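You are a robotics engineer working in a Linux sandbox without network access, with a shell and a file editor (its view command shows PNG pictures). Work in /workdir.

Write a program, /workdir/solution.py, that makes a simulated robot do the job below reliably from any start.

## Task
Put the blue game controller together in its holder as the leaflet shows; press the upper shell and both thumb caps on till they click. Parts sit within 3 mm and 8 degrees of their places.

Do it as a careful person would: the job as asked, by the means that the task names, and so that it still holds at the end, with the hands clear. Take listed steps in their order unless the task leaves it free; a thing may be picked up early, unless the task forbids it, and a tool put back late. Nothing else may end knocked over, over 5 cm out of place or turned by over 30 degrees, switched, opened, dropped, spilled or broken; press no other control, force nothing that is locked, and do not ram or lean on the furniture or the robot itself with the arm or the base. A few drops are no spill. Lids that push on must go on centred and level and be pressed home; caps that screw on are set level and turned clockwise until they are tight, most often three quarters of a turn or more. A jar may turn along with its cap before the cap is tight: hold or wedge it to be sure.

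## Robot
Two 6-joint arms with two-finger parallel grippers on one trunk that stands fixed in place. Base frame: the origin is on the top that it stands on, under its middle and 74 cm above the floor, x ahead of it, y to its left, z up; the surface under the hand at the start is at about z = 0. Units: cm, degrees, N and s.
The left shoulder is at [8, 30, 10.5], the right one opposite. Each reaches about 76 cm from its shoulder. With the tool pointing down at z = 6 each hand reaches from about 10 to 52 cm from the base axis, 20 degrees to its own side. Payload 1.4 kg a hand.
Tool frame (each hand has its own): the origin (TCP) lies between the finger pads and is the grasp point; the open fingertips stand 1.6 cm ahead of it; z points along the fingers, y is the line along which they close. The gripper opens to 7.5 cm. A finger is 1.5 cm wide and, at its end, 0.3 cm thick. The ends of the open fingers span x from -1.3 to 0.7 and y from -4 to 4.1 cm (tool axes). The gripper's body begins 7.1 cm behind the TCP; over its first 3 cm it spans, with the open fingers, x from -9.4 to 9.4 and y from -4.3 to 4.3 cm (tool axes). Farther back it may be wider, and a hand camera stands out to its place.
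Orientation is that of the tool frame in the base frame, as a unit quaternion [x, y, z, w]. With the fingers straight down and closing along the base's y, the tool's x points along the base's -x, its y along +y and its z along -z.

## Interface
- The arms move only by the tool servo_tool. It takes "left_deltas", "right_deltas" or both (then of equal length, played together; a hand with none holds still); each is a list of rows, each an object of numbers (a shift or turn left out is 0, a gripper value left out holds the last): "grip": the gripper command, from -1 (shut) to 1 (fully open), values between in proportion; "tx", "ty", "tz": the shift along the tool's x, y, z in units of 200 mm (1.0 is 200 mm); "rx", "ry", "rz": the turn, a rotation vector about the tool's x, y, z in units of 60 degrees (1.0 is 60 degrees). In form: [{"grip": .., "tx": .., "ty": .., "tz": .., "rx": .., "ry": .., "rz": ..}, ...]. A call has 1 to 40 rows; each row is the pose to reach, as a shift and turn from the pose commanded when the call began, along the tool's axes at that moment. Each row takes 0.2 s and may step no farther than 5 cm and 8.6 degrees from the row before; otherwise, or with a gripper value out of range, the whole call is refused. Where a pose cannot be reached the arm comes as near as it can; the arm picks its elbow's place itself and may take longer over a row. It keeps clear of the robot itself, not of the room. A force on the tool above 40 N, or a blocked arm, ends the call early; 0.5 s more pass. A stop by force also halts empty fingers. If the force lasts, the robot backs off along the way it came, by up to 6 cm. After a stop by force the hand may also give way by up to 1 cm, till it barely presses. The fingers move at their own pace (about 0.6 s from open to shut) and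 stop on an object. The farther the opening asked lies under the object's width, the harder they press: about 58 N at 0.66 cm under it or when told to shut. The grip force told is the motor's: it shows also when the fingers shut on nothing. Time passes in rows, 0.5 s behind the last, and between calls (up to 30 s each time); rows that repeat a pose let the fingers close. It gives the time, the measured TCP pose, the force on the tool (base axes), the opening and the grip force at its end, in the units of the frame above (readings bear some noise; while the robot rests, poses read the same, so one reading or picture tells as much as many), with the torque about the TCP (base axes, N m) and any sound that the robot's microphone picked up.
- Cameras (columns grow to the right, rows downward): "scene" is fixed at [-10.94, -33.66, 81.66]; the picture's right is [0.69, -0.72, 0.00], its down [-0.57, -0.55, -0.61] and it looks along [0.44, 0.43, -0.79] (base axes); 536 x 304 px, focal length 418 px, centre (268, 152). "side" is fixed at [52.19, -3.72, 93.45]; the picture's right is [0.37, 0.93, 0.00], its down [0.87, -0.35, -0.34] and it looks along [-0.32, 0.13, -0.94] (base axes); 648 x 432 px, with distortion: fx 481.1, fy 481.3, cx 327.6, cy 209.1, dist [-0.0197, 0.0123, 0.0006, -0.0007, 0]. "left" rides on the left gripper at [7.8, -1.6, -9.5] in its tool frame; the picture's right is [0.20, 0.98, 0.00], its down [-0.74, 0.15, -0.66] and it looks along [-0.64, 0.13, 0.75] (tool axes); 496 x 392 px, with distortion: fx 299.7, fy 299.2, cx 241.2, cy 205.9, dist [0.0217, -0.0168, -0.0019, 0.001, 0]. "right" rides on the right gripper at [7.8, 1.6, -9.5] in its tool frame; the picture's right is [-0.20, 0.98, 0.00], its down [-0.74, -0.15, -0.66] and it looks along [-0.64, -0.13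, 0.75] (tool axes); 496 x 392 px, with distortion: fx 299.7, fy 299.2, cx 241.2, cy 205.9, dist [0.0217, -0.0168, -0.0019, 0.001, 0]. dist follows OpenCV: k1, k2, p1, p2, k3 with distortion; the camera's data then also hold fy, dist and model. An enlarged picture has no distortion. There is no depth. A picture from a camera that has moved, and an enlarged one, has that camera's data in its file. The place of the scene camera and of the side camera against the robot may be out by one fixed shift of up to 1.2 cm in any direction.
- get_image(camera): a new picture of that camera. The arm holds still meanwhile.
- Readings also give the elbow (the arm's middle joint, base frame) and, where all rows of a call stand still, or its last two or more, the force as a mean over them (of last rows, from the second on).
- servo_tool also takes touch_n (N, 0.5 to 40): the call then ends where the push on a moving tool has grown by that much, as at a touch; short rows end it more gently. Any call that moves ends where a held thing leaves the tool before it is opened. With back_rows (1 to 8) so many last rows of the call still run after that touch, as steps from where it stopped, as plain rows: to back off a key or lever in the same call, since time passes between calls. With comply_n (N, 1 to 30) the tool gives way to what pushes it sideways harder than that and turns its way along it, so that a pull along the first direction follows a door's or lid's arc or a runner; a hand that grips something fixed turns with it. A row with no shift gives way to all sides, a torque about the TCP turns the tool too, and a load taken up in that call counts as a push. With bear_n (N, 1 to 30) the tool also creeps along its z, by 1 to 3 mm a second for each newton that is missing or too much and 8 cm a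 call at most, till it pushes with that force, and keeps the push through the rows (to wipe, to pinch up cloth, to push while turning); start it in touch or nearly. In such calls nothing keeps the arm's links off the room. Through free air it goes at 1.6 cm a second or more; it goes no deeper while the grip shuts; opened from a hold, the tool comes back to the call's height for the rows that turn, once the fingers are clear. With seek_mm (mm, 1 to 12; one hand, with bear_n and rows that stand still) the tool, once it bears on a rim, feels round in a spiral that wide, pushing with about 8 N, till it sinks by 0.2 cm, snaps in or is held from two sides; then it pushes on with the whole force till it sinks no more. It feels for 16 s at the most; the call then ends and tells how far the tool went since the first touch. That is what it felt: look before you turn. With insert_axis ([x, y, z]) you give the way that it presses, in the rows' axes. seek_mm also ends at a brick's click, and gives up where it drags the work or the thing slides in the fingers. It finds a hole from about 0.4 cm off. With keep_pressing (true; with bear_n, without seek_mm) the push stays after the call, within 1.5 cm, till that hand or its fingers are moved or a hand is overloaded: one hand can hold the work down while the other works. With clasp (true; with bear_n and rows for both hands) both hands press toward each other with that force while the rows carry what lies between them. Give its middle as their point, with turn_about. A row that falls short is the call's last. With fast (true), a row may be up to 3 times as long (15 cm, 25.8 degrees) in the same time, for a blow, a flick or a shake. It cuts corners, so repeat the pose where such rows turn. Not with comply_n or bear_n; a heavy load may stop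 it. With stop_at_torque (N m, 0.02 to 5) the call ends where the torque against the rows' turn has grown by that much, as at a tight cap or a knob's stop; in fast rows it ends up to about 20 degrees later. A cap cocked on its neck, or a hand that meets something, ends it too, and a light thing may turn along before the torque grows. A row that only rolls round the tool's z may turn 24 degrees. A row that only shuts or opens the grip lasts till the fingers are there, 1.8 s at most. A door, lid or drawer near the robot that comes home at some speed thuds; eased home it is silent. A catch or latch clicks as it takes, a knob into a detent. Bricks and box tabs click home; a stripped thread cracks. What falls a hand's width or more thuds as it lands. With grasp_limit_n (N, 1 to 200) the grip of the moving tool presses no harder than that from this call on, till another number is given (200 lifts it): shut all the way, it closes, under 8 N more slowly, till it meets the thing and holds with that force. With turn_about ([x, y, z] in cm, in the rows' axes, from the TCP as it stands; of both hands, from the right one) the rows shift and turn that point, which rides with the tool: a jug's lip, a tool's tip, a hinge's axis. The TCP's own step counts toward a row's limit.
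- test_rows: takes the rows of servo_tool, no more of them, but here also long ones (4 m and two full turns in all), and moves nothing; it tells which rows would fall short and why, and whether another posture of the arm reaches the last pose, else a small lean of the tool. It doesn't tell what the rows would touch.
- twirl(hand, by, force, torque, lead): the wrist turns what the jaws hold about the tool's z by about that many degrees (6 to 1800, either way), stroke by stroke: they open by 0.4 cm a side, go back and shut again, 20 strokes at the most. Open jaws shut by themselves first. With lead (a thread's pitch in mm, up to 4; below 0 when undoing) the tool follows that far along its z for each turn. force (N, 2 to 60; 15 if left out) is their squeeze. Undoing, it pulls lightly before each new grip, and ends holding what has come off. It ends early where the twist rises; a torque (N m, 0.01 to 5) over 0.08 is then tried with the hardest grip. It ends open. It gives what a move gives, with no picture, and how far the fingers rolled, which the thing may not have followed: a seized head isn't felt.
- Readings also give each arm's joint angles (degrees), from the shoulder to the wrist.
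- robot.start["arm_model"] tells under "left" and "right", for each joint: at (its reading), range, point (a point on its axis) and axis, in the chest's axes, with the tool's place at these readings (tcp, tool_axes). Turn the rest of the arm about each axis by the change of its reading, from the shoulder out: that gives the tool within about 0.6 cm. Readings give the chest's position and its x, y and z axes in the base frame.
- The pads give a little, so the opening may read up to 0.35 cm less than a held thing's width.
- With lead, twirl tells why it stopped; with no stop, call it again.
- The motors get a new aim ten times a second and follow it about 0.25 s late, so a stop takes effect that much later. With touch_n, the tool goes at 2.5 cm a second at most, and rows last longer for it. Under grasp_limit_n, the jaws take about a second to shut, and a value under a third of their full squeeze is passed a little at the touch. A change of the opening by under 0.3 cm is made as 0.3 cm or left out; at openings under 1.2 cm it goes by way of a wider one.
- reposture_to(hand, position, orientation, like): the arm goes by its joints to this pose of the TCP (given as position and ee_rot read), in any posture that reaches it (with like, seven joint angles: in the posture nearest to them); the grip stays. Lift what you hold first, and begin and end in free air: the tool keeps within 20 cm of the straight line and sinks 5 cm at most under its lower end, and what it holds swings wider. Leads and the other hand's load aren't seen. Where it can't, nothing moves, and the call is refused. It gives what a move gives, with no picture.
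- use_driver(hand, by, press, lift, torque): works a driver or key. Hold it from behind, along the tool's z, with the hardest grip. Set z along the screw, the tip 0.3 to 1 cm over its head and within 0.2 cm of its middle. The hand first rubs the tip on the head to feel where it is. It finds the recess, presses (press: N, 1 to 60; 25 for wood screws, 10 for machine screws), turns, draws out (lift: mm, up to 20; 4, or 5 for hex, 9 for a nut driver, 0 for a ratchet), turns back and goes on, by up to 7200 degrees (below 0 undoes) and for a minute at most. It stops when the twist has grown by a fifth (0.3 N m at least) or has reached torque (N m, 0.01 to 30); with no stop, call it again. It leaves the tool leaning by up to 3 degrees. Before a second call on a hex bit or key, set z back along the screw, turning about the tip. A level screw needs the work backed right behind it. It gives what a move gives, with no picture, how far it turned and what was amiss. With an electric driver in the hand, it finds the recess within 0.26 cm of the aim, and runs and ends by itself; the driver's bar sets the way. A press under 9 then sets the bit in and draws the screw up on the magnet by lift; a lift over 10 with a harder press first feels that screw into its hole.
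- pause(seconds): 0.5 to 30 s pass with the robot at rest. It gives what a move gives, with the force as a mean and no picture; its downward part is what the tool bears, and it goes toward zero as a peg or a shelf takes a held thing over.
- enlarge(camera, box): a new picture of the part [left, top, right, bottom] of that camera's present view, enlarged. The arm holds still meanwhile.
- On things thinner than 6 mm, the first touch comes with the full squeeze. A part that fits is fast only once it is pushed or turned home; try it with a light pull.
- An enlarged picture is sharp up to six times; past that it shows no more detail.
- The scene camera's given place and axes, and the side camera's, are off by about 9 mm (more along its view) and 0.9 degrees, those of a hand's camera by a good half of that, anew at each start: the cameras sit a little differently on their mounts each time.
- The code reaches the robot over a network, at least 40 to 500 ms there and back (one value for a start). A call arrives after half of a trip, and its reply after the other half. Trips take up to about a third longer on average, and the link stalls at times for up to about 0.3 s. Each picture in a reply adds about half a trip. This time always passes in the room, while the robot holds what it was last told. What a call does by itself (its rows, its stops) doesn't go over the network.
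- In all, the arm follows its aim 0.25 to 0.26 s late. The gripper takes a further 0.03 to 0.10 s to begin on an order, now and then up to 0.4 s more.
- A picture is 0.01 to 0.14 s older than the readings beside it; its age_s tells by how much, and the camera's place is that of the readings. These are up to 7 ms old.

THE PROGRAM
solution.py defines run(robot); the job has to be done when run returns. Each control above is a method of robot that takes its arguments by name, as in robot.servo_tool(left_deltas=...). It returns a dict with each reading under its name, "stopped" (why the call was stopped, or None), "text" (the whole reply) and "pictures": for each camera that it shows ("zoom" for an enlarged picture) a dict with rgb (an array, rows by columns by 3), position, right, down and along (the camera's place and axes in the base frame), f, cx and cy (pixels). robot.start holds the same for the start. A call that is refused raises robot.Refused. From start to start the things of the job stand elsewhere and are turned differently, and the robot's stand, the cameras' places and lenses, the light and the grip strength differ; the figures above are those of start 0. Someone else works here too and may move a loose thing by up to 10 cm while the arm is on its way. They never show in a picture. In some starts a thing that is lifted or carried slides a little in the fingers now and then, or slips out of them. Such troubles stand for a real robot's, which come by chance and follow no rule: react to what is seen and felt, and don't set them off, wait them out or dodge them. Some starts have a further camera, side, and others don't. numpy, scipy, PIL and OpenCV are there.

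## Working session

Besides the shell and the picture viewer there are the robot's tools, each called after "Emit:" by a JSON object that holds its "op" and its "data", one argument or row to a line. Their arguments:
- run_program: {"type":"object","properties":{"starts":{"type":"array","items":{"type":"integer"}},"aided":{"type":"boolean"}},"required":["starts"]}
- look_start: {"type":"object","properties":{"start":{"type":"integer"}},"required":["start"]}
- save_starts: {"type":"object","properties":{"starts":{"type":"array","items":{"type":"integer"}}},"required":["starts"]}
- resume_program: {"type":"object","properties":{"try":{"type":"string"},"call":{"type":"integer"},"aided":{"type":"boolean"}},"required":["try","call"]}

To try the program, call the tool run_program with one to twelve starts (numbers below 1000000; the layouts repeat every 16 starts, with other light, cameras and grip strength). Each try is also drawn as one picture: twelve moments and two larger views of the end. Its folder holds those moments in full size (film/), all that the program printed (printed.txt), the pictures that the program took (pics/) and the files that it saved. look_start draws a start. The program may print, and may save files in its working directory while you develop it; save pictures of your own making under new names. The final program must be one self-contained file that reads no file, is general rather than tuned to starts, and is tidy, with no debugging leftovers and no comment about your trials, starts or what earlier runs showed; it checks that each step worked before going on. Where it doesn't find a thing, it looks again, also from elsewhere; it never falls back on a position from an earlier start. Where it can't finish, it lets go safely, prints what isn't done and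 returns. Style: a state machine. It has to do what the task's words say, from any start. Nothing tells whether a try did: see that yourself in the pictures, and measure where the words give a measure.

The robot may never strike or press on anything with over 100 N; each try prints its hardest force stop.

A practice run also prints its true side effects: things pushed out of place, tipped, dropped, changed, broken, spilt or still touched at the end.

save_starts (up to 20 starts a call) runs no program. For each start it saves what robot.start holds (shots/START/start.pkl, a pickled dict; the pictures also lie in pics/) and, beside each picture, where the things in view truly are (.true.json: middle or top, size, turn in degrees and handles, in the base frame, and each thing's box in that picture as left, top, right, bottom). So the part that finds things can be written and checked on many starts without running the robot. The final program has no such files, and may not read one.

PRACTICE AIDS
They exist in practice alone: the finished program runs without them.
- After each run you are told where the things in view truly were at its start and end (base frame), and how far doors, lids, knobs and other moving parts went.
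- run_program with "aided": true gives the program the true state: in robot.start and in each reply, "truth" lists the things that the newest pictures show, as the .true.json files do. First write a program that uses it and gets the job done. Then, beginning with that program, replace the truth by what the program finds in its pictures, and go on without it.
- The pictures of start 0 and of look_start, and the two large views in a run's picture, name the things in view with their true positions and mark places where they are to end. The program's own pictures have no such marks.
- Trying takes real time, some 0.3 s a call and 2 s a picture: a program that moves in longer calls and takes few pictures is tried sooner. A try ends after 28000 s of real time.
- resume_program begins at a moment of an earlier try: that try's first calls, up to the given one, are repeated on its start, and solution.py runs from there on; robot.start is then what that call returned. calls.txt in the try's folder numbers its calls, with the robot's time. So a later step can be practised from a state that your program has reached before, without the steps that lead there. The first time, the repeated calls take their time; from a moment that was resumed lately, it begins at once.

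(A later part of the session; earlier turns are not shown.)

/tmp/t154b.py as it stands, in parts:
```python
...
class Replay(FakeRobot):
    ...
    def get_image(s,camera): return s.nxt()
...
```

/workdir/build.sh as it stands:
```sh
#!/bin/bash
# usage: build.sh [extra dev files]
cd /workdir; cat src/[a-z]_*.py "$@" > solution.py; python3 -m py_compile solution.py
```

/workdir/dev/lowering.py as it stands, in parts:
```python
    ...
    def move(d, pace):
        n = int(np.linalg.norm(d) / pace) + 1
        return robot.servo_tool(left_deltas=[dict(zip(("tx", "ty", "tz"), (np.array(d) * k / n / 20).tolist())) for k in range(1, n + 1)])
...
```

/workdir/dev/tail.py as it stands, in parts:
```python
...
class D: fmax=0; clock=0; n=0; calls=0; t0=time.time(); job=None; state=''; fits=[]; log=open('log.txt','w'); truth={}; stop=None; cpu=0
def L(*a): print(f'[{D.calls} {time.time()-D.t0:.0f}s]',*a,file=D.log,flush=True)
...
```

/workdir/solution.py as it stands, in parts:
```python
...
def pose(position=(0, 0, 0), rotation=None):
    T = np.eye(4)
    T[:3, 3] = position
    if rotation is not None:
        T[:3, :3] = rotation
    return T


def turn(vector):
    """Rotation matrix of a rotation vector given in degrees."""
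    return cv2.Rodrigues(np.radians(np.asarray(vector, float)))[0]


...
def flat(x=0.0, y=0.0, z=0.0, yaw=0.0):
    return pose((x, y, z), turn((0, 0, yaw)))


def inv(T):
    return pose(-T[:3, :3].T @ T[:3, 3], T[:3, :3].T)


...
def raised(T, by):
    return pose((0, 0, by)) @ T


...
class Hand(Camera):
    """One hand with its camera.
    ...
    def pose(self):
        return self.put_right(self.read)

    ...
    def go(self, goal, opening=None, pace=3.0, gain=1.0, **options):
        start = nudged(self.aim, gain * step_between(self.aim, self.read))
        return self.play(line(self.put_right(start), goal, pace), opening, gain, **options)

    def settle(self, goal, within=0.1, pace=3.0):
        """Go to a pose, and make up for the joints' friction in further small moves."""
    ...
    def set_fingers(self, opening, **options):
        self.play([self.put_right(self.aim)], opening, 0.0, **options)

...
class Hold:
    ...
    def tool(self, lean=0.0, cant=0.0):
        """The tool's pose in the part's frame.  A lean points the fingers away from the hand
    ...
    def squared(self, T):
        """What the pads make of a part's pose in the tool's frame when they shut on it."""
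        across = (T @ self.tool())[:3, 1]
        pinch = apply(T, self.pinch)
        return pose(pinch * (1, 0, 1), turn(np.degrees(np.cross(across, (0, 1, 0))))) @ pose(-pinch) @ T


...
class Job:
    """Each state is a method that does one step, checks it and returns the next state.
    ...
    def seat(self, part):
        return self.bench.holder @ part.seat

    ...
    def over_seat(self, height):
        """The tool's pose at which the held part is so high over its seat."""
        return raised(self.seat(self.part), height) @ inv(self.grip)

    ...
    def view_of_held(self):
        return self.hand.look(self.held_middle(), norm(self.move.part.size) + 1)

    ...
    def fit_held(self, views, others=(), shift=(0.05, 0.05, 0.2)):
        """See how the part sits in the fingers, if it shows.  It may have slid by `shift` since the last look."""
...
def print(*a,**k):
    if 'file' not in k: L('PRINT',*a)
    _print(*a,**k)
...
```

```bash
cd /workdir; for r in 079_start164 080_start171; do echo "### $r"; grep -E "PRINT|STOP|SAYS|move |== (review|search|set_aside|release|recover)" runs/$r/log.txt | cut -c1-200; done
```

```text
### 079_start164
[301 221s] == search battery (t 0)
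[318 262s] == review battery (t 0)
[318 262s] == search board (t 0)
[328 296s]   move left board cost 0.3 (180, 1.58, [-5, 0]) open 3.2 tool yaw -4 tilt 12 from [33.77 14.26  1.37] tilt 12 spot (array([20.,  0.]), 180, 0)  AT
[333 308s]   move left board cost -1.2 (180, 1.58, [-5, 0]) open 3.2 tool yaw -4 tilt 12 from [33.76 14.24  1.37] tilt 12 spot (array([20.,  0.]), 180, 0)  AT
[344 317s] == set_aside board (t 535)
[356 330s] == review board (t 549)
[371 340s]   move left battery cost 0.1 (90, 4.8, [0.0, 0.0]) open 6.4 tool yaw 12 tilt 0 from [35.52 31.86  0.  ] tilt 0 spot None  
[375 345s]   move left battery cost -2.4 (90, 4.8, [0.0, 0.0]) open 6.4 tool yaw 11 tilt 0 from [35.04 31.37 -0.  ] tilt 0 spot None  AT
[407 377s] == release battery (t 0)
[414 384s]   move left board cost 0.2 (90, 2.4, [0.0, -0.8]) open 4.0 tool yaw -90 tilt 0 from [19.86 -0.02  0.  ] tilt 0 spot None  
[418 390s]   move left board cost -2.3 (90, 2.4, [0.0, -0.8]) open 4.0 tool yaw -88 tilt 0 from [20.4  -0.12 -0.  ] tilt 0 spot None  AT
[446 421s] == release board (t 0)
### 080_start171
[148 96s] == recover yellow motor (t 0)
[150 99s] == set_aside yellow motor (t 177)
[160 107s] == review yellow motor (t 189)
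[170 114s]   move left yellow motor cost 0.0 (90, 1.98, [0.0, 0.0]) open 3.6 tool yaw 45 tilt 0 from [27.63 55.13  0.  ] tilt 0 spot None  
[174 116s]   move left yellow motor cost -2.5 (90, 1.98, [0.0, 0.0]) open 3.6 tool yaw 45 tilt 0 from [27.81 55.02 -0.  ] tilt 0 spot None  AT
[203 142s] == release yellow motor (t 0)
```

```bash
cd /workdir; rm -rf /tmp/src_080; cp -r src /tmp/src_080; ./build.sh && cat src/a_head.py && awk 'length>120' solution.py | wc -l; grep -nE "open\(|pickle|imwrite|truth\"|TODO|debug|start [0-9]|trial|run [0-9]" solution.py; python3 -m pyflakes solution.py 2>&1 | head; grep -n "#" solution.py | grep -v "# -----" | cut -c1-160
```

```text
"""Assemble the blue game controller in its holder.

Every part is known as a small coloured mesh.  The hand cameras fit these meshes to the
edges in their pictures, which tells where a part lies, how it sits in the fingers and
where its seat is.  A state machine fetches, seats and checks one part after the other.
Units: cm, degrees, N.  Poses are 4x4 matrices.
"""
import contextlib
import itertools

import cv2
import numpy as np
from scipy import ndimage
from scipy.linalg import block_diag
from scipy.spatial import ConvexHull
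from scipy.spatial.distance import cdist
from scipy.spatial.transform import Rotation


# ---------------------------------------------------------------- poses

def pose(position=(0, 0, 0), rotation=None):
    T = np.eye(4)
    T[:3, 3] = position
    if rotation is not None:
        T[:3, :3] = rotation
    return T


def turn(vector):
    """Rotation matrix of a rotation vector given in degrees."""
    return cv2.Rodrigues(np.radians(np.asarray(vector, float)))[0]


def turn_vector(rotation):
    return Rotation.from_matrix(rotation[:3, :3]).as_rotvec(degrees=True)


def flat(x=0.0, y=0.0, z=0.0, yaw=0.0):
    return pose((x, y, z), turn((0, 0, yaw)))


def inv(T):
    return pose(-T[:3, :3].T @ T[:3, 3], T[:3, :3].T)


def apply(T, points):
    return np.asarray(points, float) @ T[:3, :3].T + T[:3, 3]


def yaw_of(T):
    return np.degrees(np.arctan2(T[1, 0] - T[0, 1], T[0, 0] + T[1, 1]))


def tilt_of(T):
    return np.degrees(np.arccos(np.clip(T[2, 2], -1, 1)))


def wrap(angle, period=360.0):
    return (angle + period / 2) % period - period / 2


def norm(vector):
    return float(np.linalg.norm(vector))


def nudged(T, step):
    """T shifted by step[:3] and turned about its own origin by step[3:]."""
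    return pose(T[:3, 3] + step[:3], turn(step[3:]) @ T[:3, :3])


def angle_between(A, B):
    return norm(turn_vector(inv(A) @ B))


def step_between(A, B):
    """The step that nudges A onto B."""
    return np.r_[B[:3, 3] - A[:3, 3], turn_vector(B[:3, :3] @ A[:3, :3].T)]


0
python3.13: No module named pyflakes
191:# The holder's frame lies on the table under the lower shell: x runs along the controller
192:# to the robot's right, y away from the robot.  A part's frame lies in its underside.
311:# Log colour to (brightness, red-green, yellow-blue); brightness counts less, for shadows.
595:LINK_RADII = (4.6, 4.6, 5.0, 7.8, 7.8, 5.5, 4.6, 4.6, 4.6, 4.6)  # from the upper arm by the elbow to the wrist
596:JOINT_STIFFNESS = np.array([140, 140, 140, 18, 20, 18])  # N cm for each degree
```

Emit:
{"op": "run_program", "data": {
  "starts": [176,177,178,179,180,181,182,183,184,185,186,187]
}}

```text
start 176: the program ran to its end; ended at 865 s after 625 calls; force stops 0; side effects: none; picture: runs/081_start176/film.png
truly, at the start (base frame, cm): red rumble motor middle [34.8, 17.3, 1.2], turned -2.0 degrees; yellow rumble motor middle [11.7, 13.7, 1.2], turned -55.0 degrees; battery pack middle [35.9, 5.2, 0.6], turned -165.0 degrees; controller board middle [26.3, 35.8, 1.1], turned -5.0 degrees; cross key middle [44.2, -16.1, 0.9], turned -142.0 degrees; orange key row middle [17.3, 4.2, 0.9], turned 3.0 degrees; upper controller shell middle [23.8, -11.8, 1.0], turned -80.0 degrees; thumb cap middle [39.9, 20.4, 0.9], turned -136.0 degrees; thumb cap middle [30.4, 24.6, 0.9], turned -95.0 degrees; small board rest middle [36.5, 31.0, 0.7], turned -90.0 degrees; keypad board middle [37.0, -35.0, 2.4], turned -90.0 degrees; key switch middle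 [22.8, -30.5, 0.8], turned -90.0 degrees; key switch middle [23.2, -25.5, 0.8], turned -90.0 degrees; key switch middle [23.2, -35.5, 0.8], turned -90.0 degrees; leaflet middle [53.6, 12.0, 13.3], turned -90.0 degrees; lower controller shell middle [26.8, 12.0, 1.7], turned -90.0 degrees
truly, at the end (base frame, cm): red rumble motor middle [24.3, 17.9, 2.1], turned 44.0 degrees; yellow rumble motor middle [24.3, 6.0, 2.1], turned -64.0 degrees; battery pack middle [28.5, 11.9, 1.5], turned 90.0 degrees; controller board middle [28.5, 11.9, 3.2], turned -91.0 degrees; cross key middle [27.6, 11.9, 3.2], turned 0.0 degrees; orange key row middle [29.9, 11.9, 3.2], turned -91.0 degrees; upper controller shell middle [26.7, 12.0, 2.8], turned -90.0 degrees; thumb cap middle [28.4, 6.9, 4.3], turned -45.0 degrees; thumb cap middle [28.5, 16.9, 4.3], turned -111.0 degrees; small board rest middle [36.5, 31.0, 0.7], turned -90.0 degrees; keypad board middle [37.0, -35.0, 2.4], turned -90.0 degrees; key switch middle [22.8, -30.5, 0.8], turned -90.0 degrees; key switch middle [23.2, -25.5, 0.8], turned -90.0 degrees; key switch middle [23.2, -35.5, 0.8], turned -90.0 degrees; leaflet middle [53.6, 12.0, 13.3], turned -90.0 degrees; lower controller shell middle [26.7, 12.0, 1.7], turned -90.0 degrees
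the controller is assembled

start 177: the program ran to its end; ended at 628 s after 618 calls; force stops 0; side effects: none; picture: runs/081_start177/film.png
truly, at the start (base frame, cm): red rumble motor middle [28.3, 14.8, 1.2], turned -44.0 degrees; yellow rumble motor middle [32.1, 48.1, 1.2], turned 52.0 degrees; battery pack middle [23.5, 31.6, 0.6], turned -59.0 degrees; controller board middle [23.1, 46.5, 1.1], turned 66.0 degrees; cross key middle [39.4, 4.2, 0.9], turned -119.0 degrees; orange key row middle [27.8, -6.2, 0.9], turned 145.0 degrees; upper controller shell middle [19.5, 6.9, 1.0], turned -86.0 degrees; thumb cap middle [45.1, 13.2, 0.9], turned -7.0 degrees; thumb cap middle [48.4, 20.9, 0.9], turned -16.0 degrees; keypad board middle [47.0, -25.0, 2.4], turned -90.0 degrees; lower controller shell middle [36.8, 22.0, 1.7], turned -90.0 degrees; key switch middle [33.2, -25.5, 0.8], turned -90.0 degrees; long board rest middle [47.0, -25.0, 0.7], turned -90.0 degrees; keypad case middle [36.2, -40.0, 1.0], turned -90.0 degrees; key switch middle [32.8, -20.5, 0.8], turned -90.0 degrees; small board rest middle [46.5, 41.0, 0.7], turned -90.0 degrees
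truly, at the end (base frame, cm): red rumble motor middle [34.3, 27.9, 2.1], turned -59.0 degrees; yellow rumble motor middle [34.4, 16.0, 2.1], turned 95.0 degrees; battery pack middle [38.5, 22.0, 1.5], turned -90.0 degrees; controller board middle [38.5, 22.0, 3.2], turned -91.0 degrees; cross key middle [37.8, 21.9, 3.2], turned -1.0 degrees; orange key row middle [40.0, 21.9, 3.2], turned 89.0 degrees; upper controller shell middle [36.8, 22.0, 2.8], turned -90.0 degrees; thumb cap middle [38.6, 27.0, 4.3], turned 127.0 degrees; thumb cap middle [38.5, 17.0, 4.3], turned 72.0 degrees; lower controller shell middle [36.8, 22.0, 1.7], turned -90.0 degrees; keypad board middle [47.0, -25.0, 2.4], turned -90.0 degrees; key switch middle [33.2, -25.5, 0.8], turned -90.0 degrees; long board rest middle [47.0, -25.0, 0.7], turned -90.0 degrees; keypad case middle [36.2, -40.0, 1.0], turned -90.0 degrees; key switch middle [32.8, -20.5, 0.8], turned -90.0 degrees; small board rest middle [46.5, 41.0, 0.7], turned -90.0 degrees
yellow motor: it has shifted in the fingers
the controller is assembled

start 178: the program ran to its end; ended at 826 s after 755 calls; force stops 0; side effects: none; picture: runs/081_start178/film.png
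truly, at the start (base frame, cm): red rumble motor middle [23.5, 9.4, 1.2], turned -37.0 degrees; yellow rumble motor middle [25.0, 32.5, 1.2], turned -89.0 degrees; battery pack middle [19.9, 22.9, 0.6], turned -139.0 degrees; controller board middle [39.6, 34.1, 2.3], turned -41.0 degrees; cross key middle [9.8, 9.2, 0.9], turned -68.0 degrees; orange key row middle [19.5, -15.7, 0.9], turned 168.0 degrees; upper controller shell middle [31.6, -10.4, 1.0], turned -72.0 degrees; thumb cap middle [18.0, -8.5, 0.9], turned -147.0 degrees; thumb cap middle [20.3, 15.4, 0.9], turned -114.0 degrees; small board rest middle [39.8, 28.8, 0.7], turned -109.0 degrees; keypad board middle [42.0, -35.0, 2.4], turned -90.0 degrees; long board rest middle [42.0, -35.0, 0.7], turned -90.0 degrees; key switch middle [27.8, -30.5, 0.8], turned -90.0 degrees; key switch middle [28.2, -25.5, 0.8], turned -90.0 degrees; key switch middle [28.2, -35.5, 0.8], turned -90.0 degrees; key switch middle [22.4, -30.5, 0.8], turned -90.0 degrees
truly, at the end (base frame, cm): controller board middle [33.4, 12.0, 3.2], turned -90.0 degrees; cross key middle [32.6, 12.1, 3.2], turned 0.0 degrees; orange key row middle [34.9, 12.0, 3.2], turned -91.0 degrees; upper controller shell middle [31.7, 12.0, 2.8], turned -90.0 degrees; thumb cap middle [33.5, 17.0, 4.3], turned -19.0 degrees; thumb cap middle [33.4, 7.0, 4.3], turned -99.0 degrees; small board rest middle [39.8, 28.8, 0.7], turned -109.0 degrees; keypad board middle [42.0, -35.0, 2.4], turned -90.0 degrees; long board rest middle [42.0, -35.0, 0.7], turned -90.0 degrees; key switch middle [28.2, -25.5, 0.8], turned -90.0 degrees; key switch middle [27.8, -30.5, 0.8], turned -90.0 degrees; key switch middle [28.2, -35.5, 0.8], turned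 -90.0 degrees; key switch middle [22.4, -30.5, 0.8], turned -90.0 degrees; lower controller shell middle [31.7, 12.0, 1.7], turned -90.0 degrees; key switch middle [22.0, -25.5, 0.8], turned -90.0 degrees; key switch middle [22.0, -35.5, 0.8], turned -90.0 degrees
left thumb cap: the left thumb cap isn't where it was seen
left thumb cap: the left thumb cap isn't where it was seen
the controller is assembled

start 179: the program ran to its end; ended at 688 s after 588 calls; force stops 0; side effects: none; picture: runs/081_start179/film.png
truly, at the start (base frame, cm): red rumble motor middle [44.0, 24.4, 1.2], turned -179.0 degrees; yellow rumble motor middle [19.0, 31.0, 1.2], turned -131.0 degrees; battery pack middle [22.8, 37.6, 0.6], turned 142.0 degrees; controller board middle [38.4, 38.6, 1.1], turned -171.0 degrees; cross key middle [32.4, 9.0, 0.9], turned -158.0 degrees; orange key row middle [28.2, 29.0, 0.9], turned 64.0 degrees; upper controller shell middle [36.0, -5.1, 1.0], turned 149.0 degrees; thumb cap middle [22.6, 13.1, 0.9], turned 42.0 degrees; thumb cap middle [22.4, 21.5, 0.9], turned -176.0 degrees; lower controller shell middle [36.8, 22.0, 1.7], turned -90.0 degrees; small board rest middle [45.5, 34.5, 0.7], turned -101.0 degrees; keypad board middle [47.0, -25.0, 2.4], turned -90.0 degrees; long board rest middle [47.0, -25.0, 0.7], turned -90.0 degrees; keypad case middle [36.2, -40.0, 1.0], turned -90.0 degrees; key switch middle [27.0, -15.5, 0.8], turned -90.0 degrees; leaflet middle [62.3, 20.9, 13.3], turned -90.0 degrees
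truly, at the end (base frame, cm): red rumble motor middle [34.3, 27.9, 2.1], turned -120.0 degrees; yellow rumble motor middle [34.3, 16.0, 2.1], turned 153.0 degrees; battery pack middle [38.5, 22.0, 1.5], turned 90.0 degrees; controller board middle [38.5, 21.9, 3.2], turned -91.0 degrees; cross key middle [37.7, 21.9, 3.2], turned -91.0 degrees; orange key row middle [40.0, 21.9, 3.2], turned -91.0 degrees; upper controller shell middle [36.8, 22.0, 2.8], turned -90.0 degrees; thumb cap middle [38.6, 26.9, 4.3], turned 86.0 degrees; thumb cap middle [38.4, 16.9, 4.3], turned -177.0 degrees; lower controller shell middle [36.8, 22.0, 1.7], turned -90.0 degrees; small board rest middle [45.7, 34.5, 0.7], turned -102.0 degrees; keypad board middle [47.0, -25.0, 2.4], turned -90.0 degrees; long board rest middle [47.0, -25.0, 0.7], turned -90.0 degrees; keypad case middle [36.2, -40.0, 1.0], turned -90.0 degrees; key switch middle [27.0, -15.5, 0.8], turned -90.0 degrees; leaflet middle [62.3, 20.9, 13.3], turned -90.0 degrees
key row: the key row isn't where it was seen
the controller is assembled

start 180: the program ran to its end; ended at 968 s after 716 calls; force stops 0; side effects: none; picture: runs/081_start180/film.png
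truly, at the start (base frame, cm): red rumble motor middle [39.0, 39.5, 1.2], turned 83.0 degrees; yellow rumble motor middle [21.1, 39.5, 1.2], turned -130.0 degrees; battery pack middle [34.8, 30.7, 0.6], turned -79.0 degrees; controller board middle [36.0, 30.3, 2.2], turned 178.0 degrees; cross key middle [34.5, -3.1, 0.9], turned -56.0 degrees; orange key row middle [27.1, -5.9, 0.9], turned -124.0 degrees; upper controller shell middle [19.7, 13.4, 1.0], turned -172.0 degrees; thumb cap middle [48.1, 7.7, 0.9], turned -91.0 degrees; thumb cap middle [48.7, 20.3, 0.9], turned 156.0 degrees; small board rest middle [46.5, 31.0, 0.7], turned -90.0 degrees; keypad board middle [47.0, -35.0, 2.4], turned -90.0 degrees; key switch middle [33.2, -35.5, 0.8], turned -90.0 degrees; long board rest middle [47.0, -35.0, 0.7], turned -90.0 degrees; lower controller shell middle [36.8, 12.0, 1.7], turned -90.0 degrees; keypad case middle [36.2, -50.0, 1.0], turned -90.0 degrees; leaflet middle [62.6, 15.8, 13.3], turned -89.0 degrees
truly, at the end (base frame, cm): red rumble motor middle [34.4, 17.9, 2.1], turned 71.0 degrees; yellow rumble motor middle [34.3, 6.0, 2.1], turned -130.0 degrees; battery pack middle [38.5, 11.9, 1.5], turned -91.0 degrees; controller board middle [38.5, 11.9, 3.2], turned -91.0 degrees; cross key middle [37.7, 11.9, 3.2], turned 90.0 degrees; orange key row middle [39.9, 11.9, 3.2], turned -91.0 degrees; upper controller shell middle [36.8, 11.9, 2.8], turned -90.0 degrees; thumb cap middle [38.6, 16.9, 4.3], turned -135.0 degrees; thumb cap middle [38.5, 6.9, 4.3], turned -83.0 degrees; small board rest middle [46.5, 31.0, 0.7], turned -90.0 degrees; keypad board middle [47.0, -35.0, 2.4], turned -90.0 degrees; key switch middle [33.2, -35.5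, 0.8], turned -90.0 degrees; long board rest middle [47.0, -35.0, 0.7], turned -90.0 degrees; lower controller shell middle [36.8, 11.9, 1.7], turned -90.0 degrees; keypad case middle [36.2, -50.0, 1.0], turned -90.0 degrees; leaflet middle [62.6, 15.8, 13.3], turned -89.0 degrees
the controller is assembled

start 181: the program ran to its end; ended at 649 s after 667 calls; force stops 0; side effects: none; picture: runs/081_start181/film.png
truly, at the start (base frame, cm): red rumble motor middle [12.6, -0.5, 1.2], turned 64.0 degrees; yellow rumble motor middle [25.0, 39.2, 1.2], turned -55.0 degrees; battery pack middle [23.4, 5.5, 0.6], turned 101.0 degrees; controller board middle [44.3, 36.4, 2.0], turned 112.0 degrees; cross key middle [24.7, 17.8, 0.9], turned 168.0 degrees; orange key row middle [59.8, -13.0, 0.9], turned -153.0 degrees; upper controller shell middle [32.6, -8.7, 1.0], turned -107.0 degrees; thumb cap middle [47.0, 5.5, 0.9], turned 83.0 degrees; thumb cap middle [15.6, 7.7, 0.9], turned 145.0 degrees; small board rest middle [44.7, 28.6, 0.7], turned -102.0 degrees; key switch middle [32.8, -30.5, 0.8], turned -90.0 degrees; keypad board middle [47.0, -35.0, 2.4], turned -90.0 degrees; key switch middle [33.2, -25.5, 0.8], turned -90.0 degrees; key switch middle [33.2, -35.5, 0.8], turned -90.0 degrees; key switch middle [27.4, -30.5, 0.8], turned -90.0 degrees; key switch middle [27.0, -25.5, 0.8], turned -90.0 degrees
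truly, at the end (base frame, cm): red rumble motor middle [34.3, 18.0, 2.1], turned 109.0 degrees; yellow rumble motor middle [34.2, 6.2, 2.1], turned -70.0 degrees; battery pack middle [38.5, 12.0, 1.5], turned 89.0 degrees; controller board middle [38.5, 12.0, 3.2], turned -90.0 degrees; cross key middle [37.6, 12.0, 3.2], turned 179.0 degrees; orange key row middle [39.9, 12.0, 3.2], turned -90.0 degrees; upper controller shell middle [36.8, 12.0, 2.8], turned -90.0 degrees; thumb cap middle [38.5, 17.0, 4.3], turned 37.0 degrees; thumb cap middle [38.4, 7.0, 4.3], turned -155.0 degrees; small board rest middle [44.7, 28.6, 0.7], turned -102.0 degrees; key switch middle [32.8, -30.5, 0.8], turned -90.0 degrees; keypad board middle [47.0, -35.0, 2.4], turned -90.0 degrees; key switch middle [33.2, -35.5, 0.8], turned -90.0 degrees; key switch middle [27.4, -30.5, 0.8], turned -90.0 degrees; key switch middle [27.0, -25.5, 0.8], turned -90.0 degrees; key switch middle [27.0, -35.5, 0.8], turned -90.0 degrees
the controller is assembled

start 182: the program ran to its end; ended at 702 s after 669 calls; force stops 0; side effects: none; picture: runs/081_start182/film.png
truly, at the start (base frame, cm): red rumble motor middle [42.4, -2.8, 1.2], turned 23.0 degrees; yellow rumble motor middle [18.1, 19.4, 1.2], turned 71.0 degrees; battery pack middle [36.7, 25.6, 0.6], turned 65.0 degrees; controller board middle [21.2, 9.1, 1.1], turned 73.0 degrees; cross key middle [13.9, 7.4, 0.9], turned 14.0 degrees; orange key row middle [29.2, -12.9, 0.9], turned 34.0 degrees; upper controller shell middle [40.5, -13.9, 1.0], turned -94.0 degrees; thumb cap middle [27.0, -2.1, 0.9], turned 95.0 degrees; thumb cap middle [49.0, 16.3, 0.9], turned -34.0 degrees; small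 board rest middle [46.5, 31.0, 0.7], turned -90.0 degrees; keypad board middle [47.0, -35.0, 2.4], turned -90.0 degrees; key switch middle [33.2, -35.5, 0.8], turned -90.0 degrees; long board rest middle [47.0, -35.0, 0.7], turned -90.0 degrees; lower controller shell middle [36.8, 12.0, 1.7], turned -90.0 degrees; keypad case middle [36.2, -50.0, 1.0], turned -90.0 degrees; thumb cap rest middle [49.0, -5.0, 0.7], turned -90.0 degrees
truly, at the end (base frame, cm): red rumble motor middle [34.3, 17.9, 2.1], turned 110.0 degrees; yellow rumble motor middle [34.4, 6.1, 2.1], turned 52.0 degrees; battery pack middle [38.6, 12.0, 1.5], turned 90.0 degrees; controller board middle [38.5, 12.0, 3.2], turned -91.0 degrees; cross key middle [37.7, 12.0, 3.2], turned 89.0 degrees; orange key row middle [40.0, 11.9, 3.2], turned 89.0 degrees; upper controller shell middle [36.8, 12.0, 2.8], turned -90.0 degrees; thumb cap middle [38.6, 17.0, 4.3], turned 124.0 degrees; thumb cap middle [38.5, 7.0, 4.3], turned 84.0 degrees; small board rest middle [46.5, 31.0, 0.7], turned -90.0 degrees; keypad board middle [47.0, -35.0, 2.4], turned -90.0 degrees; key switch middle [33.2, -35.5, 0.8], turned -90.0 degrees; long board rest middle [47.0, -35.0, 0.7], turned -90.0 degrees; lower controller shell middle [36.8, 12.0, 1.7], turned -90.0 degrees; keypad case middle [36.2, -50.0, 1.0], turned -90.0 degrees; thumb cap rest middle [49.0, -5.0, 0.7], turned -90.0 degrees
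the controller is assembled

start 183: the program ran to its end; ended at 746 s after 624 calls; force stops 0; side effects: none; picture: runs/081_start183/film.png
truly, at the start (base frame, cm): red rumble motor middle [16.6, 0.3, 1.2], turned 105.0 degrees; yellow rumble motor middle [45.6, 20.8, 1.2], turned 177.0 degrees; battery pack middle [30.4, 39.7, 0.6], turned -94.0 degrees; controller board middle [18.3, 30.5, 1.1], turned -88.0 degrees; cross key middle [13.1, 24.4, 0.9], turned -93.0 degrees; orange key row middle [28.1, 10.0, 0.9], turned -105.0 degrees; upper controller shell middle [35.4, -6.4, 1.0], turned -86.0 degrees; thumb cap middle [37.1, -23.3, 0.9], turned -83.0 degrees; thumb cap middle [23.3, -9.0, 0.9], turned 172.0 degrees; small board rest middle [46.5, 31.0, 0.7], turned -90.0 degrees; key switch middle [32.8, -30.5, 0.8], turned -90.0 degrees; keypad board middle [47.0, -35.0, 2.4], turned -90.0 degrees; key switch middle [33.2, -25.5, 0.8], turned -90.0 degrees; key switch middle [33.2, -35.5, 0.8], turned -90.0 degrees; key switch middle [27.0, -25.5, 0.8], turned -90.0 degrees; lower controller shell middle [36.8, 12.0, 1.7], turned -90.0 degrees
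truly, at the end (base frame, cm): red rumble motor middle [34.3, 17.9, 2.1], turned 151.0 degrees; yellow rumble motor middle [34.3, 6.1, 2.1], turned -136.0 degrees; battery pack middle [38.5, 12.0, 1.5], turned -90.0 degrees; controller board middle [38.5, 12.0, 3.2], turned -90.0 degrees; cross key middle [37.7, 12.0, 3.2], turned 0.0 degrees; orange key row middle [39.9, 12.0, 3.2], turned -90.0 degrees; upper controller shell middle [36.7, 12.0, 2.8], turned -90.0 degrees; thumb cap middle [38.5, 7.0, 4.3], turned 52.0 degrees; thumb cap middle [38.5, 17.0, 4.3], turned 124.0 degrees; small board rest middle [46.5, 31.0, 0.7], turned -90.0 degrees; key switch middle [33.2, -25.5, 0.8], turned -90.0 degrees; keypad board middle [47.0, -35.0, 2.4], turned -90.0 degrees; long board rest middle [47.0, -35.0, 0.7], turned -90.0 degrees; key switch middle [33.2, -35.5, 0.8], turned -90.0 degrees; key switch middle [27.0, -25.5, 0.8], turned -90.0 degrees; lower controller shell middle [36.7, 12.0, 1.7], turned -90.0 degrees
the controller is assembled

start 184: the program ran to its end; ended at 829 s after 598 calls; force stops 0; side effects: none; picture: runs/081_start184/film.png
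truly, at the start (base frame, cm): red rumble motor middle [31.7, 0.2, 1.2], turned 5.0 degrees; yellow rumble motor middle [26.0, 32.3, 1.2], turned -80.0 degrees; battery pack middle [34.9, 25.9, 0.6], turned 16.0 degrees; controller board middle [15.0, 24.5, 1.1], turned 93.0 degrees; cross key middle [16.0, 6.4, 0.9], turned -84.0 degrees; orange key row middle [13.9, -9.3, 0.9], turned 161.0 degrees; upper controller shell middle [33.2, -17.4, 1.0], turned -5.0 degrees; thumb cap middle [45.5, 5.5, 0.9], turned -147.0 degrees; thumb cap middle [44.0, 11.3, 0.9], turned -25.0 degrees; small board rest middle [41.5, 31.0, 0.7], turned -90.0 degrees; keypad board middle [42.0, -35.0, 2.4], turned -90.0 degrees; long board rest middle [42.0, -35.0, 0.7], turned -90.0 degrees; key switch middle [27.8, -30.5, 0.8], turned -90.0 degrees; key switch middle [28.2, -25.5, 0.8], turned -90.0 degrees; key switch middle [28.2, -35.5, 0.8], turned -90.0 degrees; key switch middle [22.4, -30.5, 0.8], turned -90.0 degrees
truly, at the end (base frame, cm): yellow rumble motor middle [29.2, 6.1, 2.1], turned -142.0 degrees; battery pack middle [33.5, 12.0, 1.5], turned -90.0 degrees; controller board middle [33.4, 12.0, 3.2], turned -90.0 degrees; cross key middle [32.7, 12.0, 3.2], turned 0.0 degrees; orange key row middle [34.9, 12.0, 3.2], turned -89.0 degrees; upper controller shell middle [31.7, 12.0, 2.8], turned -90.0 degrees; thumb cap middle [33.4, 17.0, 4.3], turned -42.0 degrees; thumb cap middle [33.4, 7.0, 4.3], turned 50.0 degrees; small board rest middle [41.5, 31.0, 0.7], turned -90.0 degrees; keypad board middle [42.0, -35.0, 2.4], turned -90.0 degrees; long board rest middle [42.0, -35.0, 0.7], turned -90.0 degrees; key switch middle [27.8, -30.5, 0.8], turned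 -90.0 degrees; key switch middle [28.2, -25.5, 0.8], turned -90.0 degrees; key switch middle [28.2, -35.5, 0.8], turned -90.0 degrees; key switch middle [22.4, -30.5, 0.8], turned -90.0 degrees; lower controller shell middle [31.7, 12.0, 1.7], turned -90.0 degrees
the controller is assembled

start 185: the program ran to its end; ended at 603 s after 574 calls; force stops 0; side effects: none; picture: runs/081_start185/film.png
truly, at the start (base frame, cm): red rumble motor middle [38.8, 36.4, 1.2], turned 155.0 degrees; yellow rumble motor middle [49.4, 15.3, 1.2], turned -8.0 degrees; battery pack middle [46.4, 25.4, 0.6], turned 115.0 degrees; controller board middle [20.9, 25.8, 1.1], turned -4.0 degrees; cross key middle [38.9, 29.6, 0.9], turned -44.0 degrees; orange key row middle [11.5, 5.1, 0.9], turned 11.0 degrees; upper controller shell middle [34.2, -4.0, 1.0], turned 31.0 degrees; thumb cap middle [46.9, -11.2, 0.9], turned 75.0 degrees; thumb cap middle [24.7, 18.3, 0.9], turned -88.0 degrees; keypad board middle [47.0, -30.0, 2.4], turned -90.0 degrees; key switch middle [33.2, -30.5, 0.8], turned -90.0 degrees; key switch middle [32.8, -25.5, 0.8], turned -90.0 degrees; small board rest middle [46.5, 36.0, 0.7], turned -90.0 degrees; key switch middle [33.2, -20.5, 0.8], turned -90.0 degrees; lower controller shell middle [36.8, 17.0, 1.7], turned -90.0 degrees; key switch middle [27.0, -30.5, 0.8], turned -90.0 degrees
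truly, at the end (base frame, cm): red rumble motor middle [34.3, 23.0, 2.1], turned 158.0 degrees; battery pack middle [38.5, 17.1, 1.5], turned 90.0 degrees; controller board middle [38.5, 17.1, 3.2], turned -91.0 degrees; cross key middle [37.8, 17.1, 3.2], turned 0.0 degrees; orange key row middle [39.9, 17.0, 3.2], turned 89.0 degrees; upper controller shell middle [36.8, 17.1, 2.8], turned -90.0 degrees; thumb cap middle [38.5, 12.1, 4.3], turned 164.0 degrees; thumb cap middle [38.6, 22.1, 4.3], turned -56.0 degrees; keypad board middle [47.0, -30.0, 2.4], turned -90.0 degrees; key switch middle [33.2, -30.5, 0.8], turned -90.0 degrees; key switch middle [32.8, -25.5, 0.8], turned -90.0 degrees; long board rest middle [47.0, -30.0, 0.7], turned -90.0 degrees; small board rest middle [46.5, 36.0, 0.7], turned -90.0 degrees; key switch middle [33.2, -20.5, 0.8], turned -90.0 degrees; lower controller shell middle [36.8, 17.1, 1.7], turned -90.0 degrees; key switch middle [27.0, -30.5, 0.8], turned -90.0 degrees
the controller is assembled

start 186: the program ran to its end; ended at 785 s after 738 calls; force stops 0; side effects: none; picture: runs/081_start186/film.png
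truly, at the start (base frame, cm): red rumble motor middle [18.4, -0.4, 1.2], turned 168.0 degrees; yellow rumble motor middle [41.9, 26.0, 1.2], turned 65.0 degrees; battery pack middle [16.9, 14.2, 0.6], turned -94.0 degrees; controller board middle [54.5, 40.7, 1.1], turned 159.0 degrees; cross key middle [25.1, -4.7, 0.9], turned 128.0 degrees; orange key row middle [44.7, 4.5, 0.9], turned -128.0 degrees; upper controller shell middle [35.8, -9.6, 1.0], turned -99.0 degrees; thumb cap middle [20.7, 21.2, 0.9], turned 47.0 degrees; thumb cap middle [45.7, -1.4, 0.9], turned 115.0 degrees; key switch middle [32.8, -30.5, 0.8], turned -90.0 degrees; keypad board middle [47.0, -35.0, 2.4], turned -90.0 degrees; key switch middle [33.2, -35.5, 0.8], turned -90.0 degrees; long board rest middle [47.0, -35.0, 0.7], turned -90.0 degrees; small board rest middle [49.5, 33.1, 0.7], turned -89.0 degrees; key switch middle [27.4, -30.5, 0.8], turned -90.0 degrees; key switch middle [27.0, -25.5, 0.8], turned -90.0 degrees
truly, at the end (base frame, cm): red rumble motor middle [34.3, 18.0, 2.1], turned -148.0 degrees; yellow rumble motor middle [34.4, 6.2, 2.1], turned 151.0 degrees; battery pack middle [38.5, 12.0, 1.5], turned -90.0 degrees; controller board middle [38.5, 12.1, 3.2], turned -90.0 degrees; cross key middle [37.7, 12.1, 3.2], turned -180.0 degrees; orange key row middle [39.9, 12.1, 3.2], turned -90.0 degrees; upper controller shell middle [36.8, 12.1, 2.8], turned -90.0 degrees; thumb cap middle [38.5, 7.1, 4.3], turned 58.0 degrees; thumb cap middle [38.5, 17.1, 4.3], turned 84.0 degrees; key switch middle [32.8, -30.5, 0.8], turned -90.0 degrees; keypad board middle [47.0, -35.0, 2.4], turned -90.0 degrees; key switch middle [33.2, -35.5, 0.8], turned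 -90.0 degrees; long board rest middle [47.0, -35.0, 0.7], turned -90.0 degrees; small board rest middle [49.5, 33.1, 0.7], turned -89.0 degrees; key switch middle [27.4, -30.5, 0.8], turned -90.0 degrees; key switch middle [27.0, -25.5, 0.8], turned -90.0 degrees
red motor: the red motor isn't where it was seen
yellow motor: it has shifted in the fingers
yellow motor: it has shifted in the fingers
the controller is assembled

start 187: the program ran to its end; ended at 616 s after 599 calls; force stops 0; side effects: none; picture: runs/081_start187/film.png
truly, at the start (base frame, cm): red rumble motor middle [13.5, 57.3, 1.2], turned -106.0 degrees; yellow rumble motor middle [38.7, 54.0, 1.2], turned 92.0 degrees; battery pack middle [21.2, 47.1, 0.6], turned -157.0 degrees; controller board middle [33.4, 65.6, 1.1], turned -143.0 degrees; cross key middle [27.4, 34.0, 0.9], turned 126.0 degrees; orange key row middle [17.7, 20.7, 0.9], turned 35.0 degrees; upper controller shell middle [36.4, 18.0, 1.0], turned 150.0 degrees; thumb cap middle [49.8, 46.8, 0.9], turned 6.0 degrees; thumb cap middle [17.9, 37.5, 0.9], turned -47.0 degrees; keypad case middle [36.2, -20.0, 1.0], turned -90.0 degrees; keypad battery middle [46.5, -43.5, 0.5], turned -90.0 degrees; small board rest middle [40.3, 62.3, 0.7], turned -72.0 degrees; leaflet middle [63.6, -20.0, 13.3], turned -90.0 degrees; key switch middle [33.2, -5.5, 0.8], turned -90.0 degrees; keypad board middle [47.0, -5.0, 2.4], turned -90.0 degrees; long board rest middle [47.0, -5.0, 0.7], turned -90.0 degrees
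truly, at the end (base frame, cm): red rumble motor middle [34.4, 47.9, 2.1], turned -154.0 degrees; yellow rumble motor middle [34.3, 36.0, 2.1], turned 1.0 degrees; battery pack middle [38.5, 41.9, 1.5], turned 90.0 degrees; controller board middle [38.5, 41.9, 3.2], turned -90.0 degrees; cross key middle [37.7, 41.9, 3.2], turned 90.0 degrees; orange key row middle [40.0, 41.9, 3.2], turned 90.0 degrees; upper controller shell middle [36.8, 42.0, 2.8], turned -90.0 degrees; thumb cap middle [38.5, 46.9, 4.3], turned 80.0 degrees; thumb cap middle [38.5, 36.9, 4.3], turned -123.0 degrees; keypad case middle [36.2, -20.0, 1.0], turned -90.0 degrees; keypad battery middle [46.5, -43.5, 0.5], turned -90.0 degrees; small board rest middle [40.3, 62.3, 0.7], turned -72.0 degrees; leaflet middle [63.6, -20.0, 13.3], turned -90.0 degrees; key switch middle [33.2, -5.5, 0.8], turned -90.0 degrees; keypad board middle [47.0, -5.0, 2.4], turned -90.0 degrees; long board rest middle [47.0, -5.0, 0.7], turned -90.0 degrees
the controller is assembled
```

```bash
cd /workdir && cp solution.py dev/final_081.py && md5sum solution.py; for s in 178 184 185; do tail -1 runs/081_start$s/calls.txt; done
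cat > dev/probe.py <<'EOF'
import numpy as np
def run(robot):
    seen = {}
    def note(r):
        for t in r.get("truth", []) or []:
            if "motor" in t["name"] or t["name"] == "battery pack":
                seen[t["name"]] = (np.round(t["centre"], 2).tolist(), t["yaw"], t["tilt"])
    note(robot.start)
    for step in [(0, 0), (0, -8), (0, -8), (6, 0), (0, -8), (6, 0), (0, 8), (0, 8), (6, 0), (0, -8), (0, -8)]:
        robot.servo_tool(left_deltas=[dict(tx=step[0] * k / 60, ty=step[1] * k / 60) for k in (1, 2, 3)])
        note(robot.get_image(camera="left")); note(robot.get_image(camera="scene"))
        if len(seen) == 3: break
    print(seen)
EOF
cp dev/probe.py solution.py
```

```text
2da81361a370ac0eb5ac63249bea39b0  solution.py
755 825.9 s servo_tool
598 829.0 s servo_tool
574 602.7 s servo_tool
```

Emit:
{"op": "resume_program", "data": {
  "try": "081_start178",
  "call": 755,
  "aided": true
}}

```text
start 178: the program ran to its end; ended at 827 s after 3 calls; force stops 0; side effects: none; picture: runs/082_start178/film.png
truly, at the start (base frame, cm): red rumble motor middle [23.5, 9.4, 1.2], turned -37.0 degrees; yellow rumble motor middle [25.0, 32.5, 1.2], turned -89.0 degrees; battery pack middle [19.9, 22.9, 0.6], turned -139.0 degrees; controller board middle [39.6, 34.1, 2.3], turned -41.0 degrees; cross key middle [9.8, 9.2, 0.9], turned -68.0 degrees; orange key row middle [19.5, -15.7, 0.9], turned 168.0 degrees; upper controller shell middle [31.6, -10.4, 1.0], turned -72.0 degrees; thumb cap middle [18.0, -8.5, 0.9], turned -147.0 degrees; thumb cap middle [20.3, 15.4, 0.9], turned -114.0 degrees; small board rest middle [39.8, 28.8, 0.7], turned -109.0 degrees; keypad board middle [42.0, -35.0, 2.4], turned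 -90.0 degrees; long board rest middle [42.0, -35.0, 0.7], turned -90.0 degrees; key switch middle [27.8, -30.5, 0.8], turned -90.0 degrees; key switch middle [28.2, -25.5, 0.8], turned -90.0 degrees; key switch middle [28.2, -35.5, 0.8], turned -90.0 degrees; key switch middle [22.4, -30.5, 0.8], turned -90.0 degrees
truly, at the end (base frame, cm): red rumble motor middle [29.2, 18.0, 2.1], turned -52.0 degrees; yellow rumble motor middle [29.2, 6.1, 2.1], turned -161.0 degrees; battery pack middle [33.4, 12.1, 1.5], turned 90.0 degrees; controller board middle [33.4, 12.0, 3.2], turned -90.0 degrees; cross key middle [32.6, 12.1, 3.2], turned 0.0 degrees; orange key row middle [34.9, 12.0, 3.2], turned -91.0 degrees; upper controller shell middle [31.7, 12.0, 2.8], turned -90.0 degrees; thumb cap middle [33.5, 17.0, 4.3], turned -19.0 degrees; thumb cap middle [33.4, 7.0, 4.3], turned -99.0 degrees; small board rest middle [39.8, 28.8, 0.7], turned -109.0 degrees; keypad board middle [42.0, -35.0, 2.4], turned -90.0 degrees; long board rest middle [42.0, -35.0, 0.7], turned -90.0 degrees; key switch middle [28.2, -25.5, 0.8], turned -90.0 degrees; key switch middle [27.8, -30.5, 0.8], turned -90.0 degrees; key switch middle [28.2, -35.5, 0.8], turned -90.0 degrees; key switch middle [22.4, -30.5, 0.8], turned -90.0 degrees
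{'red rumble motor': ([29.2, 18.0, 2.1], -52.0, 0), 'yellow rumble motor': ([29.2, 6.1, 2.1], -161.0, 0), 'battery pack': ([33.4, 12.1, 1.5], 90.0, 0)}
```

Emit:
{"op": "resume_program", "data": {
  "try": "081_start184",
  "call": 598,
  "aided": true
}}

```text
start 184: the program ran to its end; ended at 832 s after 3 calls; force stops 0; side effects: none; picture: runs/083_start184/film.png
truly, at the start (base frame, cm): red rumble motor middle [31.7, 0.2, 1.2], turned 5.0 degrees; yellow rumble motor middle [26.0, 32.3, 1.2], turned -80.0 degrees; battery pack middle [34.9, 25.9, 0.6], turned 16.0 degrees; controller board middle [15.0, 24.5, 1.1], turned 93.0 degrees; cross key middle [16.0, 6.4, 0.9], turned -84.0 degrees; orange key row middle [13.9, -9.3, 0.9], turned 161.0 degrees; upper controller shell middle [33.2, -17.4, 1.0], turned -5.0 degrees; thumb cap middle [45.5, 5.5, 0.9], turned -147.0 degrees; thumb cap middle [44.0, 11.3, 0.9], turned -25.0 degrees; small board rest middle [41.5, 31.0, 0.7], turned -90.0 degrees; keypad board middle [42.0, -35.0, 2.4], turned -90.0 degrees; long board rest middle [42.0, -35.0, 0.7], turned -90.0 degrees; key switch middle [27.8, -30.5, 0.8], turned -90.0 degrees; key switch middle [28.2, -25.5, 0.8], turned -90.0 degrees; key switch middle [28.2, -35.5, 0.8], turned -90.0 degrees; key switch middle [22.4, -30.5, 0.8], turned -90.0 degrees
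truly, at the end (base frame, cm): yellow rumble motor middle [29.2, 6.1, 2.1], turned -142.0 degrees; battery pack middle [33.5, 12.0, 1.5], turned -90.0 degrees; controller board middle [33.4, 12.0, 3.2], turned -90.0 degrees; cross key middle [32.7, 12.0, 3.2], turned 0.0 degrees; orange key row middle [34.9, 12.0, 3.2], turned -89.0 degrees; upper controller shell middle [31.7, 12.0, 2.8], turned -90.0 degrees; thumb cap middle [33.4, 17.0, 4.3], turned -42.0 degrees; thumb cap middle [33.4, 7.0, 4.3], turned 50.0 degrees; small board rest middle [41.5, 31.0, 0.7], turned -90.0 degrees; keypad board middle [42.0, -35.0, 2.4], turned -90.0 degrees; long board rest middle [42.0, -35.0, 0.7], turned -90.0 degrees; key switch middle [27.8, -30.5, 0.8], turned -90.0 degrees; key switch middle [28.2, -25.5, 0.8], turned -90.0 degrees; key switch middle [28.2, -35.5, 0.8], turned -90.0 degrees; key switch middle [22.4, -30.5, 0.8], turned -90.0 degrees; lower controller shell middle [31.7, 12.0, 1.7], turned -90.0 degrees
{'red rumble motor': ([29.2, 18.0, 2.1], 82.0, 0), 'yellow rumble motor': ([29.2, 6.1, 2.1], -142.0, 0), 'battery pack': ([33.5, 12.0, 1.5], -90.0, 0)}
```

Emit:
{"op": "resume_program", "data": {
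  "try": "081_start185",
  "call": 574,
  "aided": true
}}

```text
start 185: the program ran to its end; ended at 604 s after 3 calls; force stops 0; side effects: none; picture: runs/084_start185/film.png
truly, at the start (base frame, cm): red rumble motor middle [38.8, 36.4, 1.2], turned 155.0 degrees; yellow rumble motor middle [49.4, 15.3, 1.2], turned -8.0 degrees; battery pack middle [46.4, 25.4, 0.6], turned 115.0 degrees; controller board middle [20.9, 25.8, 1.1], turned -4.0 degrees; cross key middle [38.9, 29.6, 0.9], turned -44.0 degrees; orange key row middle [11.5, 5.1, 0.9], turned 11.0 degrees; upper controller shell middle [34.2, -4.0, 1.0], turned 31.0 degrees; thumb cap middle [46.9, -11.2, 0.9], turned 75.0 degrees; thumb cap middle [24.7, 18.3, 0.9], turned -88.0 degrees; keypad board middle [47.0, -30.0, 2.4], turned -90.0 degrees; key switch middle [33.2, -30.5, 0.8], turned -90.0 degrees; key switch middle [32.8, -25.5, 0.8], turned -90.0 degrees; small board rest middle [46.5, 36.0, 0.7], turned -90.0 degrees; key switch middle [33.2, -20.5, 0.8], turned -90.0 degrees; lower controller shell middle [36.8, 17.0, 1.7], turned -90.0 degrees; key switch middle [27.0, -30.5, 0.8], turned -90.0 degrees
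truly, at the end (base frame, cm): red rumble motor middle [34.3, 23.0, 2.1], turned 158.0 degrees; battery pack middle [38.5, 17.1, 1.5], turned 90.0 degrees; controller board middle [38.5, 17.1, 3.2], turned -91.0 degrees; cross key middle [37.8, 17.1, 3.2], turned 0.0 degrees; orange key row middle [39.9, 17.0, 3.2], turned 89.0 degrees; upper controller shell middle [36.8, 17.1, 2.8], turned -90.0 degrees; thumb cap middle [38.5, 12.1, 4.3], turned 164.0 degrees; thumb cap middle [38.6, 22.1, 4.3], turned -56.0 degrees; keypad board middle [47.0, -30.0, 2.4], turned -90.0 degrees; key switch middle [33.2, -30.5, 0.8], turned -90.0 degrees; key switch middle [32.8, -25.5, 0.8], turned -90.0 degrees; long board rest middle [47.0, -30.0, 0.7], turned -90.0 degrees; small board rest middle [46.5, 36.0, 0.7], turned -90.0 degrees; key switch middle [33.2, -20.5, 0.8], turned -90.0 degrees; lower controller shell middle [36.8, 17.1, 1.7], turned -90.0 degrees; key switch middle [27.0, -30.5, 0.8], turned -90.0 degrees
{'red rumble motor': ([34.3, 23.0, 2.1], 158.0, 0), 'yellow rumble motor': ([34.3, 11.2, 2.1], 83.0, 0), 'battery pack': ([38.5, 17.1, 1.5], 90.0, 0)}
```

```bash
cd /workdir && cp dev/final_081.py solution.py && md5sum solution.py
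```

```text
2da81361a370ac0eb5ac63249bea39b0  solution.py
```

```bash
cd /workdir
cat > dev/firm.py <<'EOF'
# repeat the yellow motor's insertion with two grip forces
RESUME=[('/workdir/runs/078_start171',126,'grasp')]
D.rounds=0; _rng=np.random.default_rng(1)
FORCES=[55]*7+[30]*7+[55]*4
def _again(s):
    h=s.hand
    L('ROUND',D.rounds,'force',h.reply['left_grip_force'],'open',h.opening)
    D.rounds+=1
    if D.rounds>=len(FORCES): return None
    h.go(s.over_seat(0.0),gain=0.0)
    h.set_fingers(2.6); h.settle(s.seat(s.part)@s.move.hold.tool()); h.set_fingers(0,grasp_limit_n=FORCES[D.rounds])
    s.grip=s.move.hold.squared(inv(h.pose)@s.seat(s.part)); s.move.grasp=s.move.hold.tool(); s.fit_held([s.view_of_held()],shift=(0.2,0.2,0.06))
    h.go(raised(h.pose,1.5),pace=0.4,gain=0.0); h.go(raised(h.pose,5),gain=0.0)
    a=_rng.uniform(0,360); h.go(pose(turn((0,0,a))@(5,0,2))@h.pose@flat(yaw=_rng.uniform(-20,20)))
    return s.carry
Job.release=_again
_sf=Hand.set_fingers
def _set(s,opening,**o):
    if 'grasp_limit_n' in o: o['grasp_limit_n']=FORCES[D.rounds]
    return _sf(s,opening,**o)
Hand.set_fingers=_set
EOF
./build.sh dev/tail.py dev/firm.py
```

```text
(no output)
```

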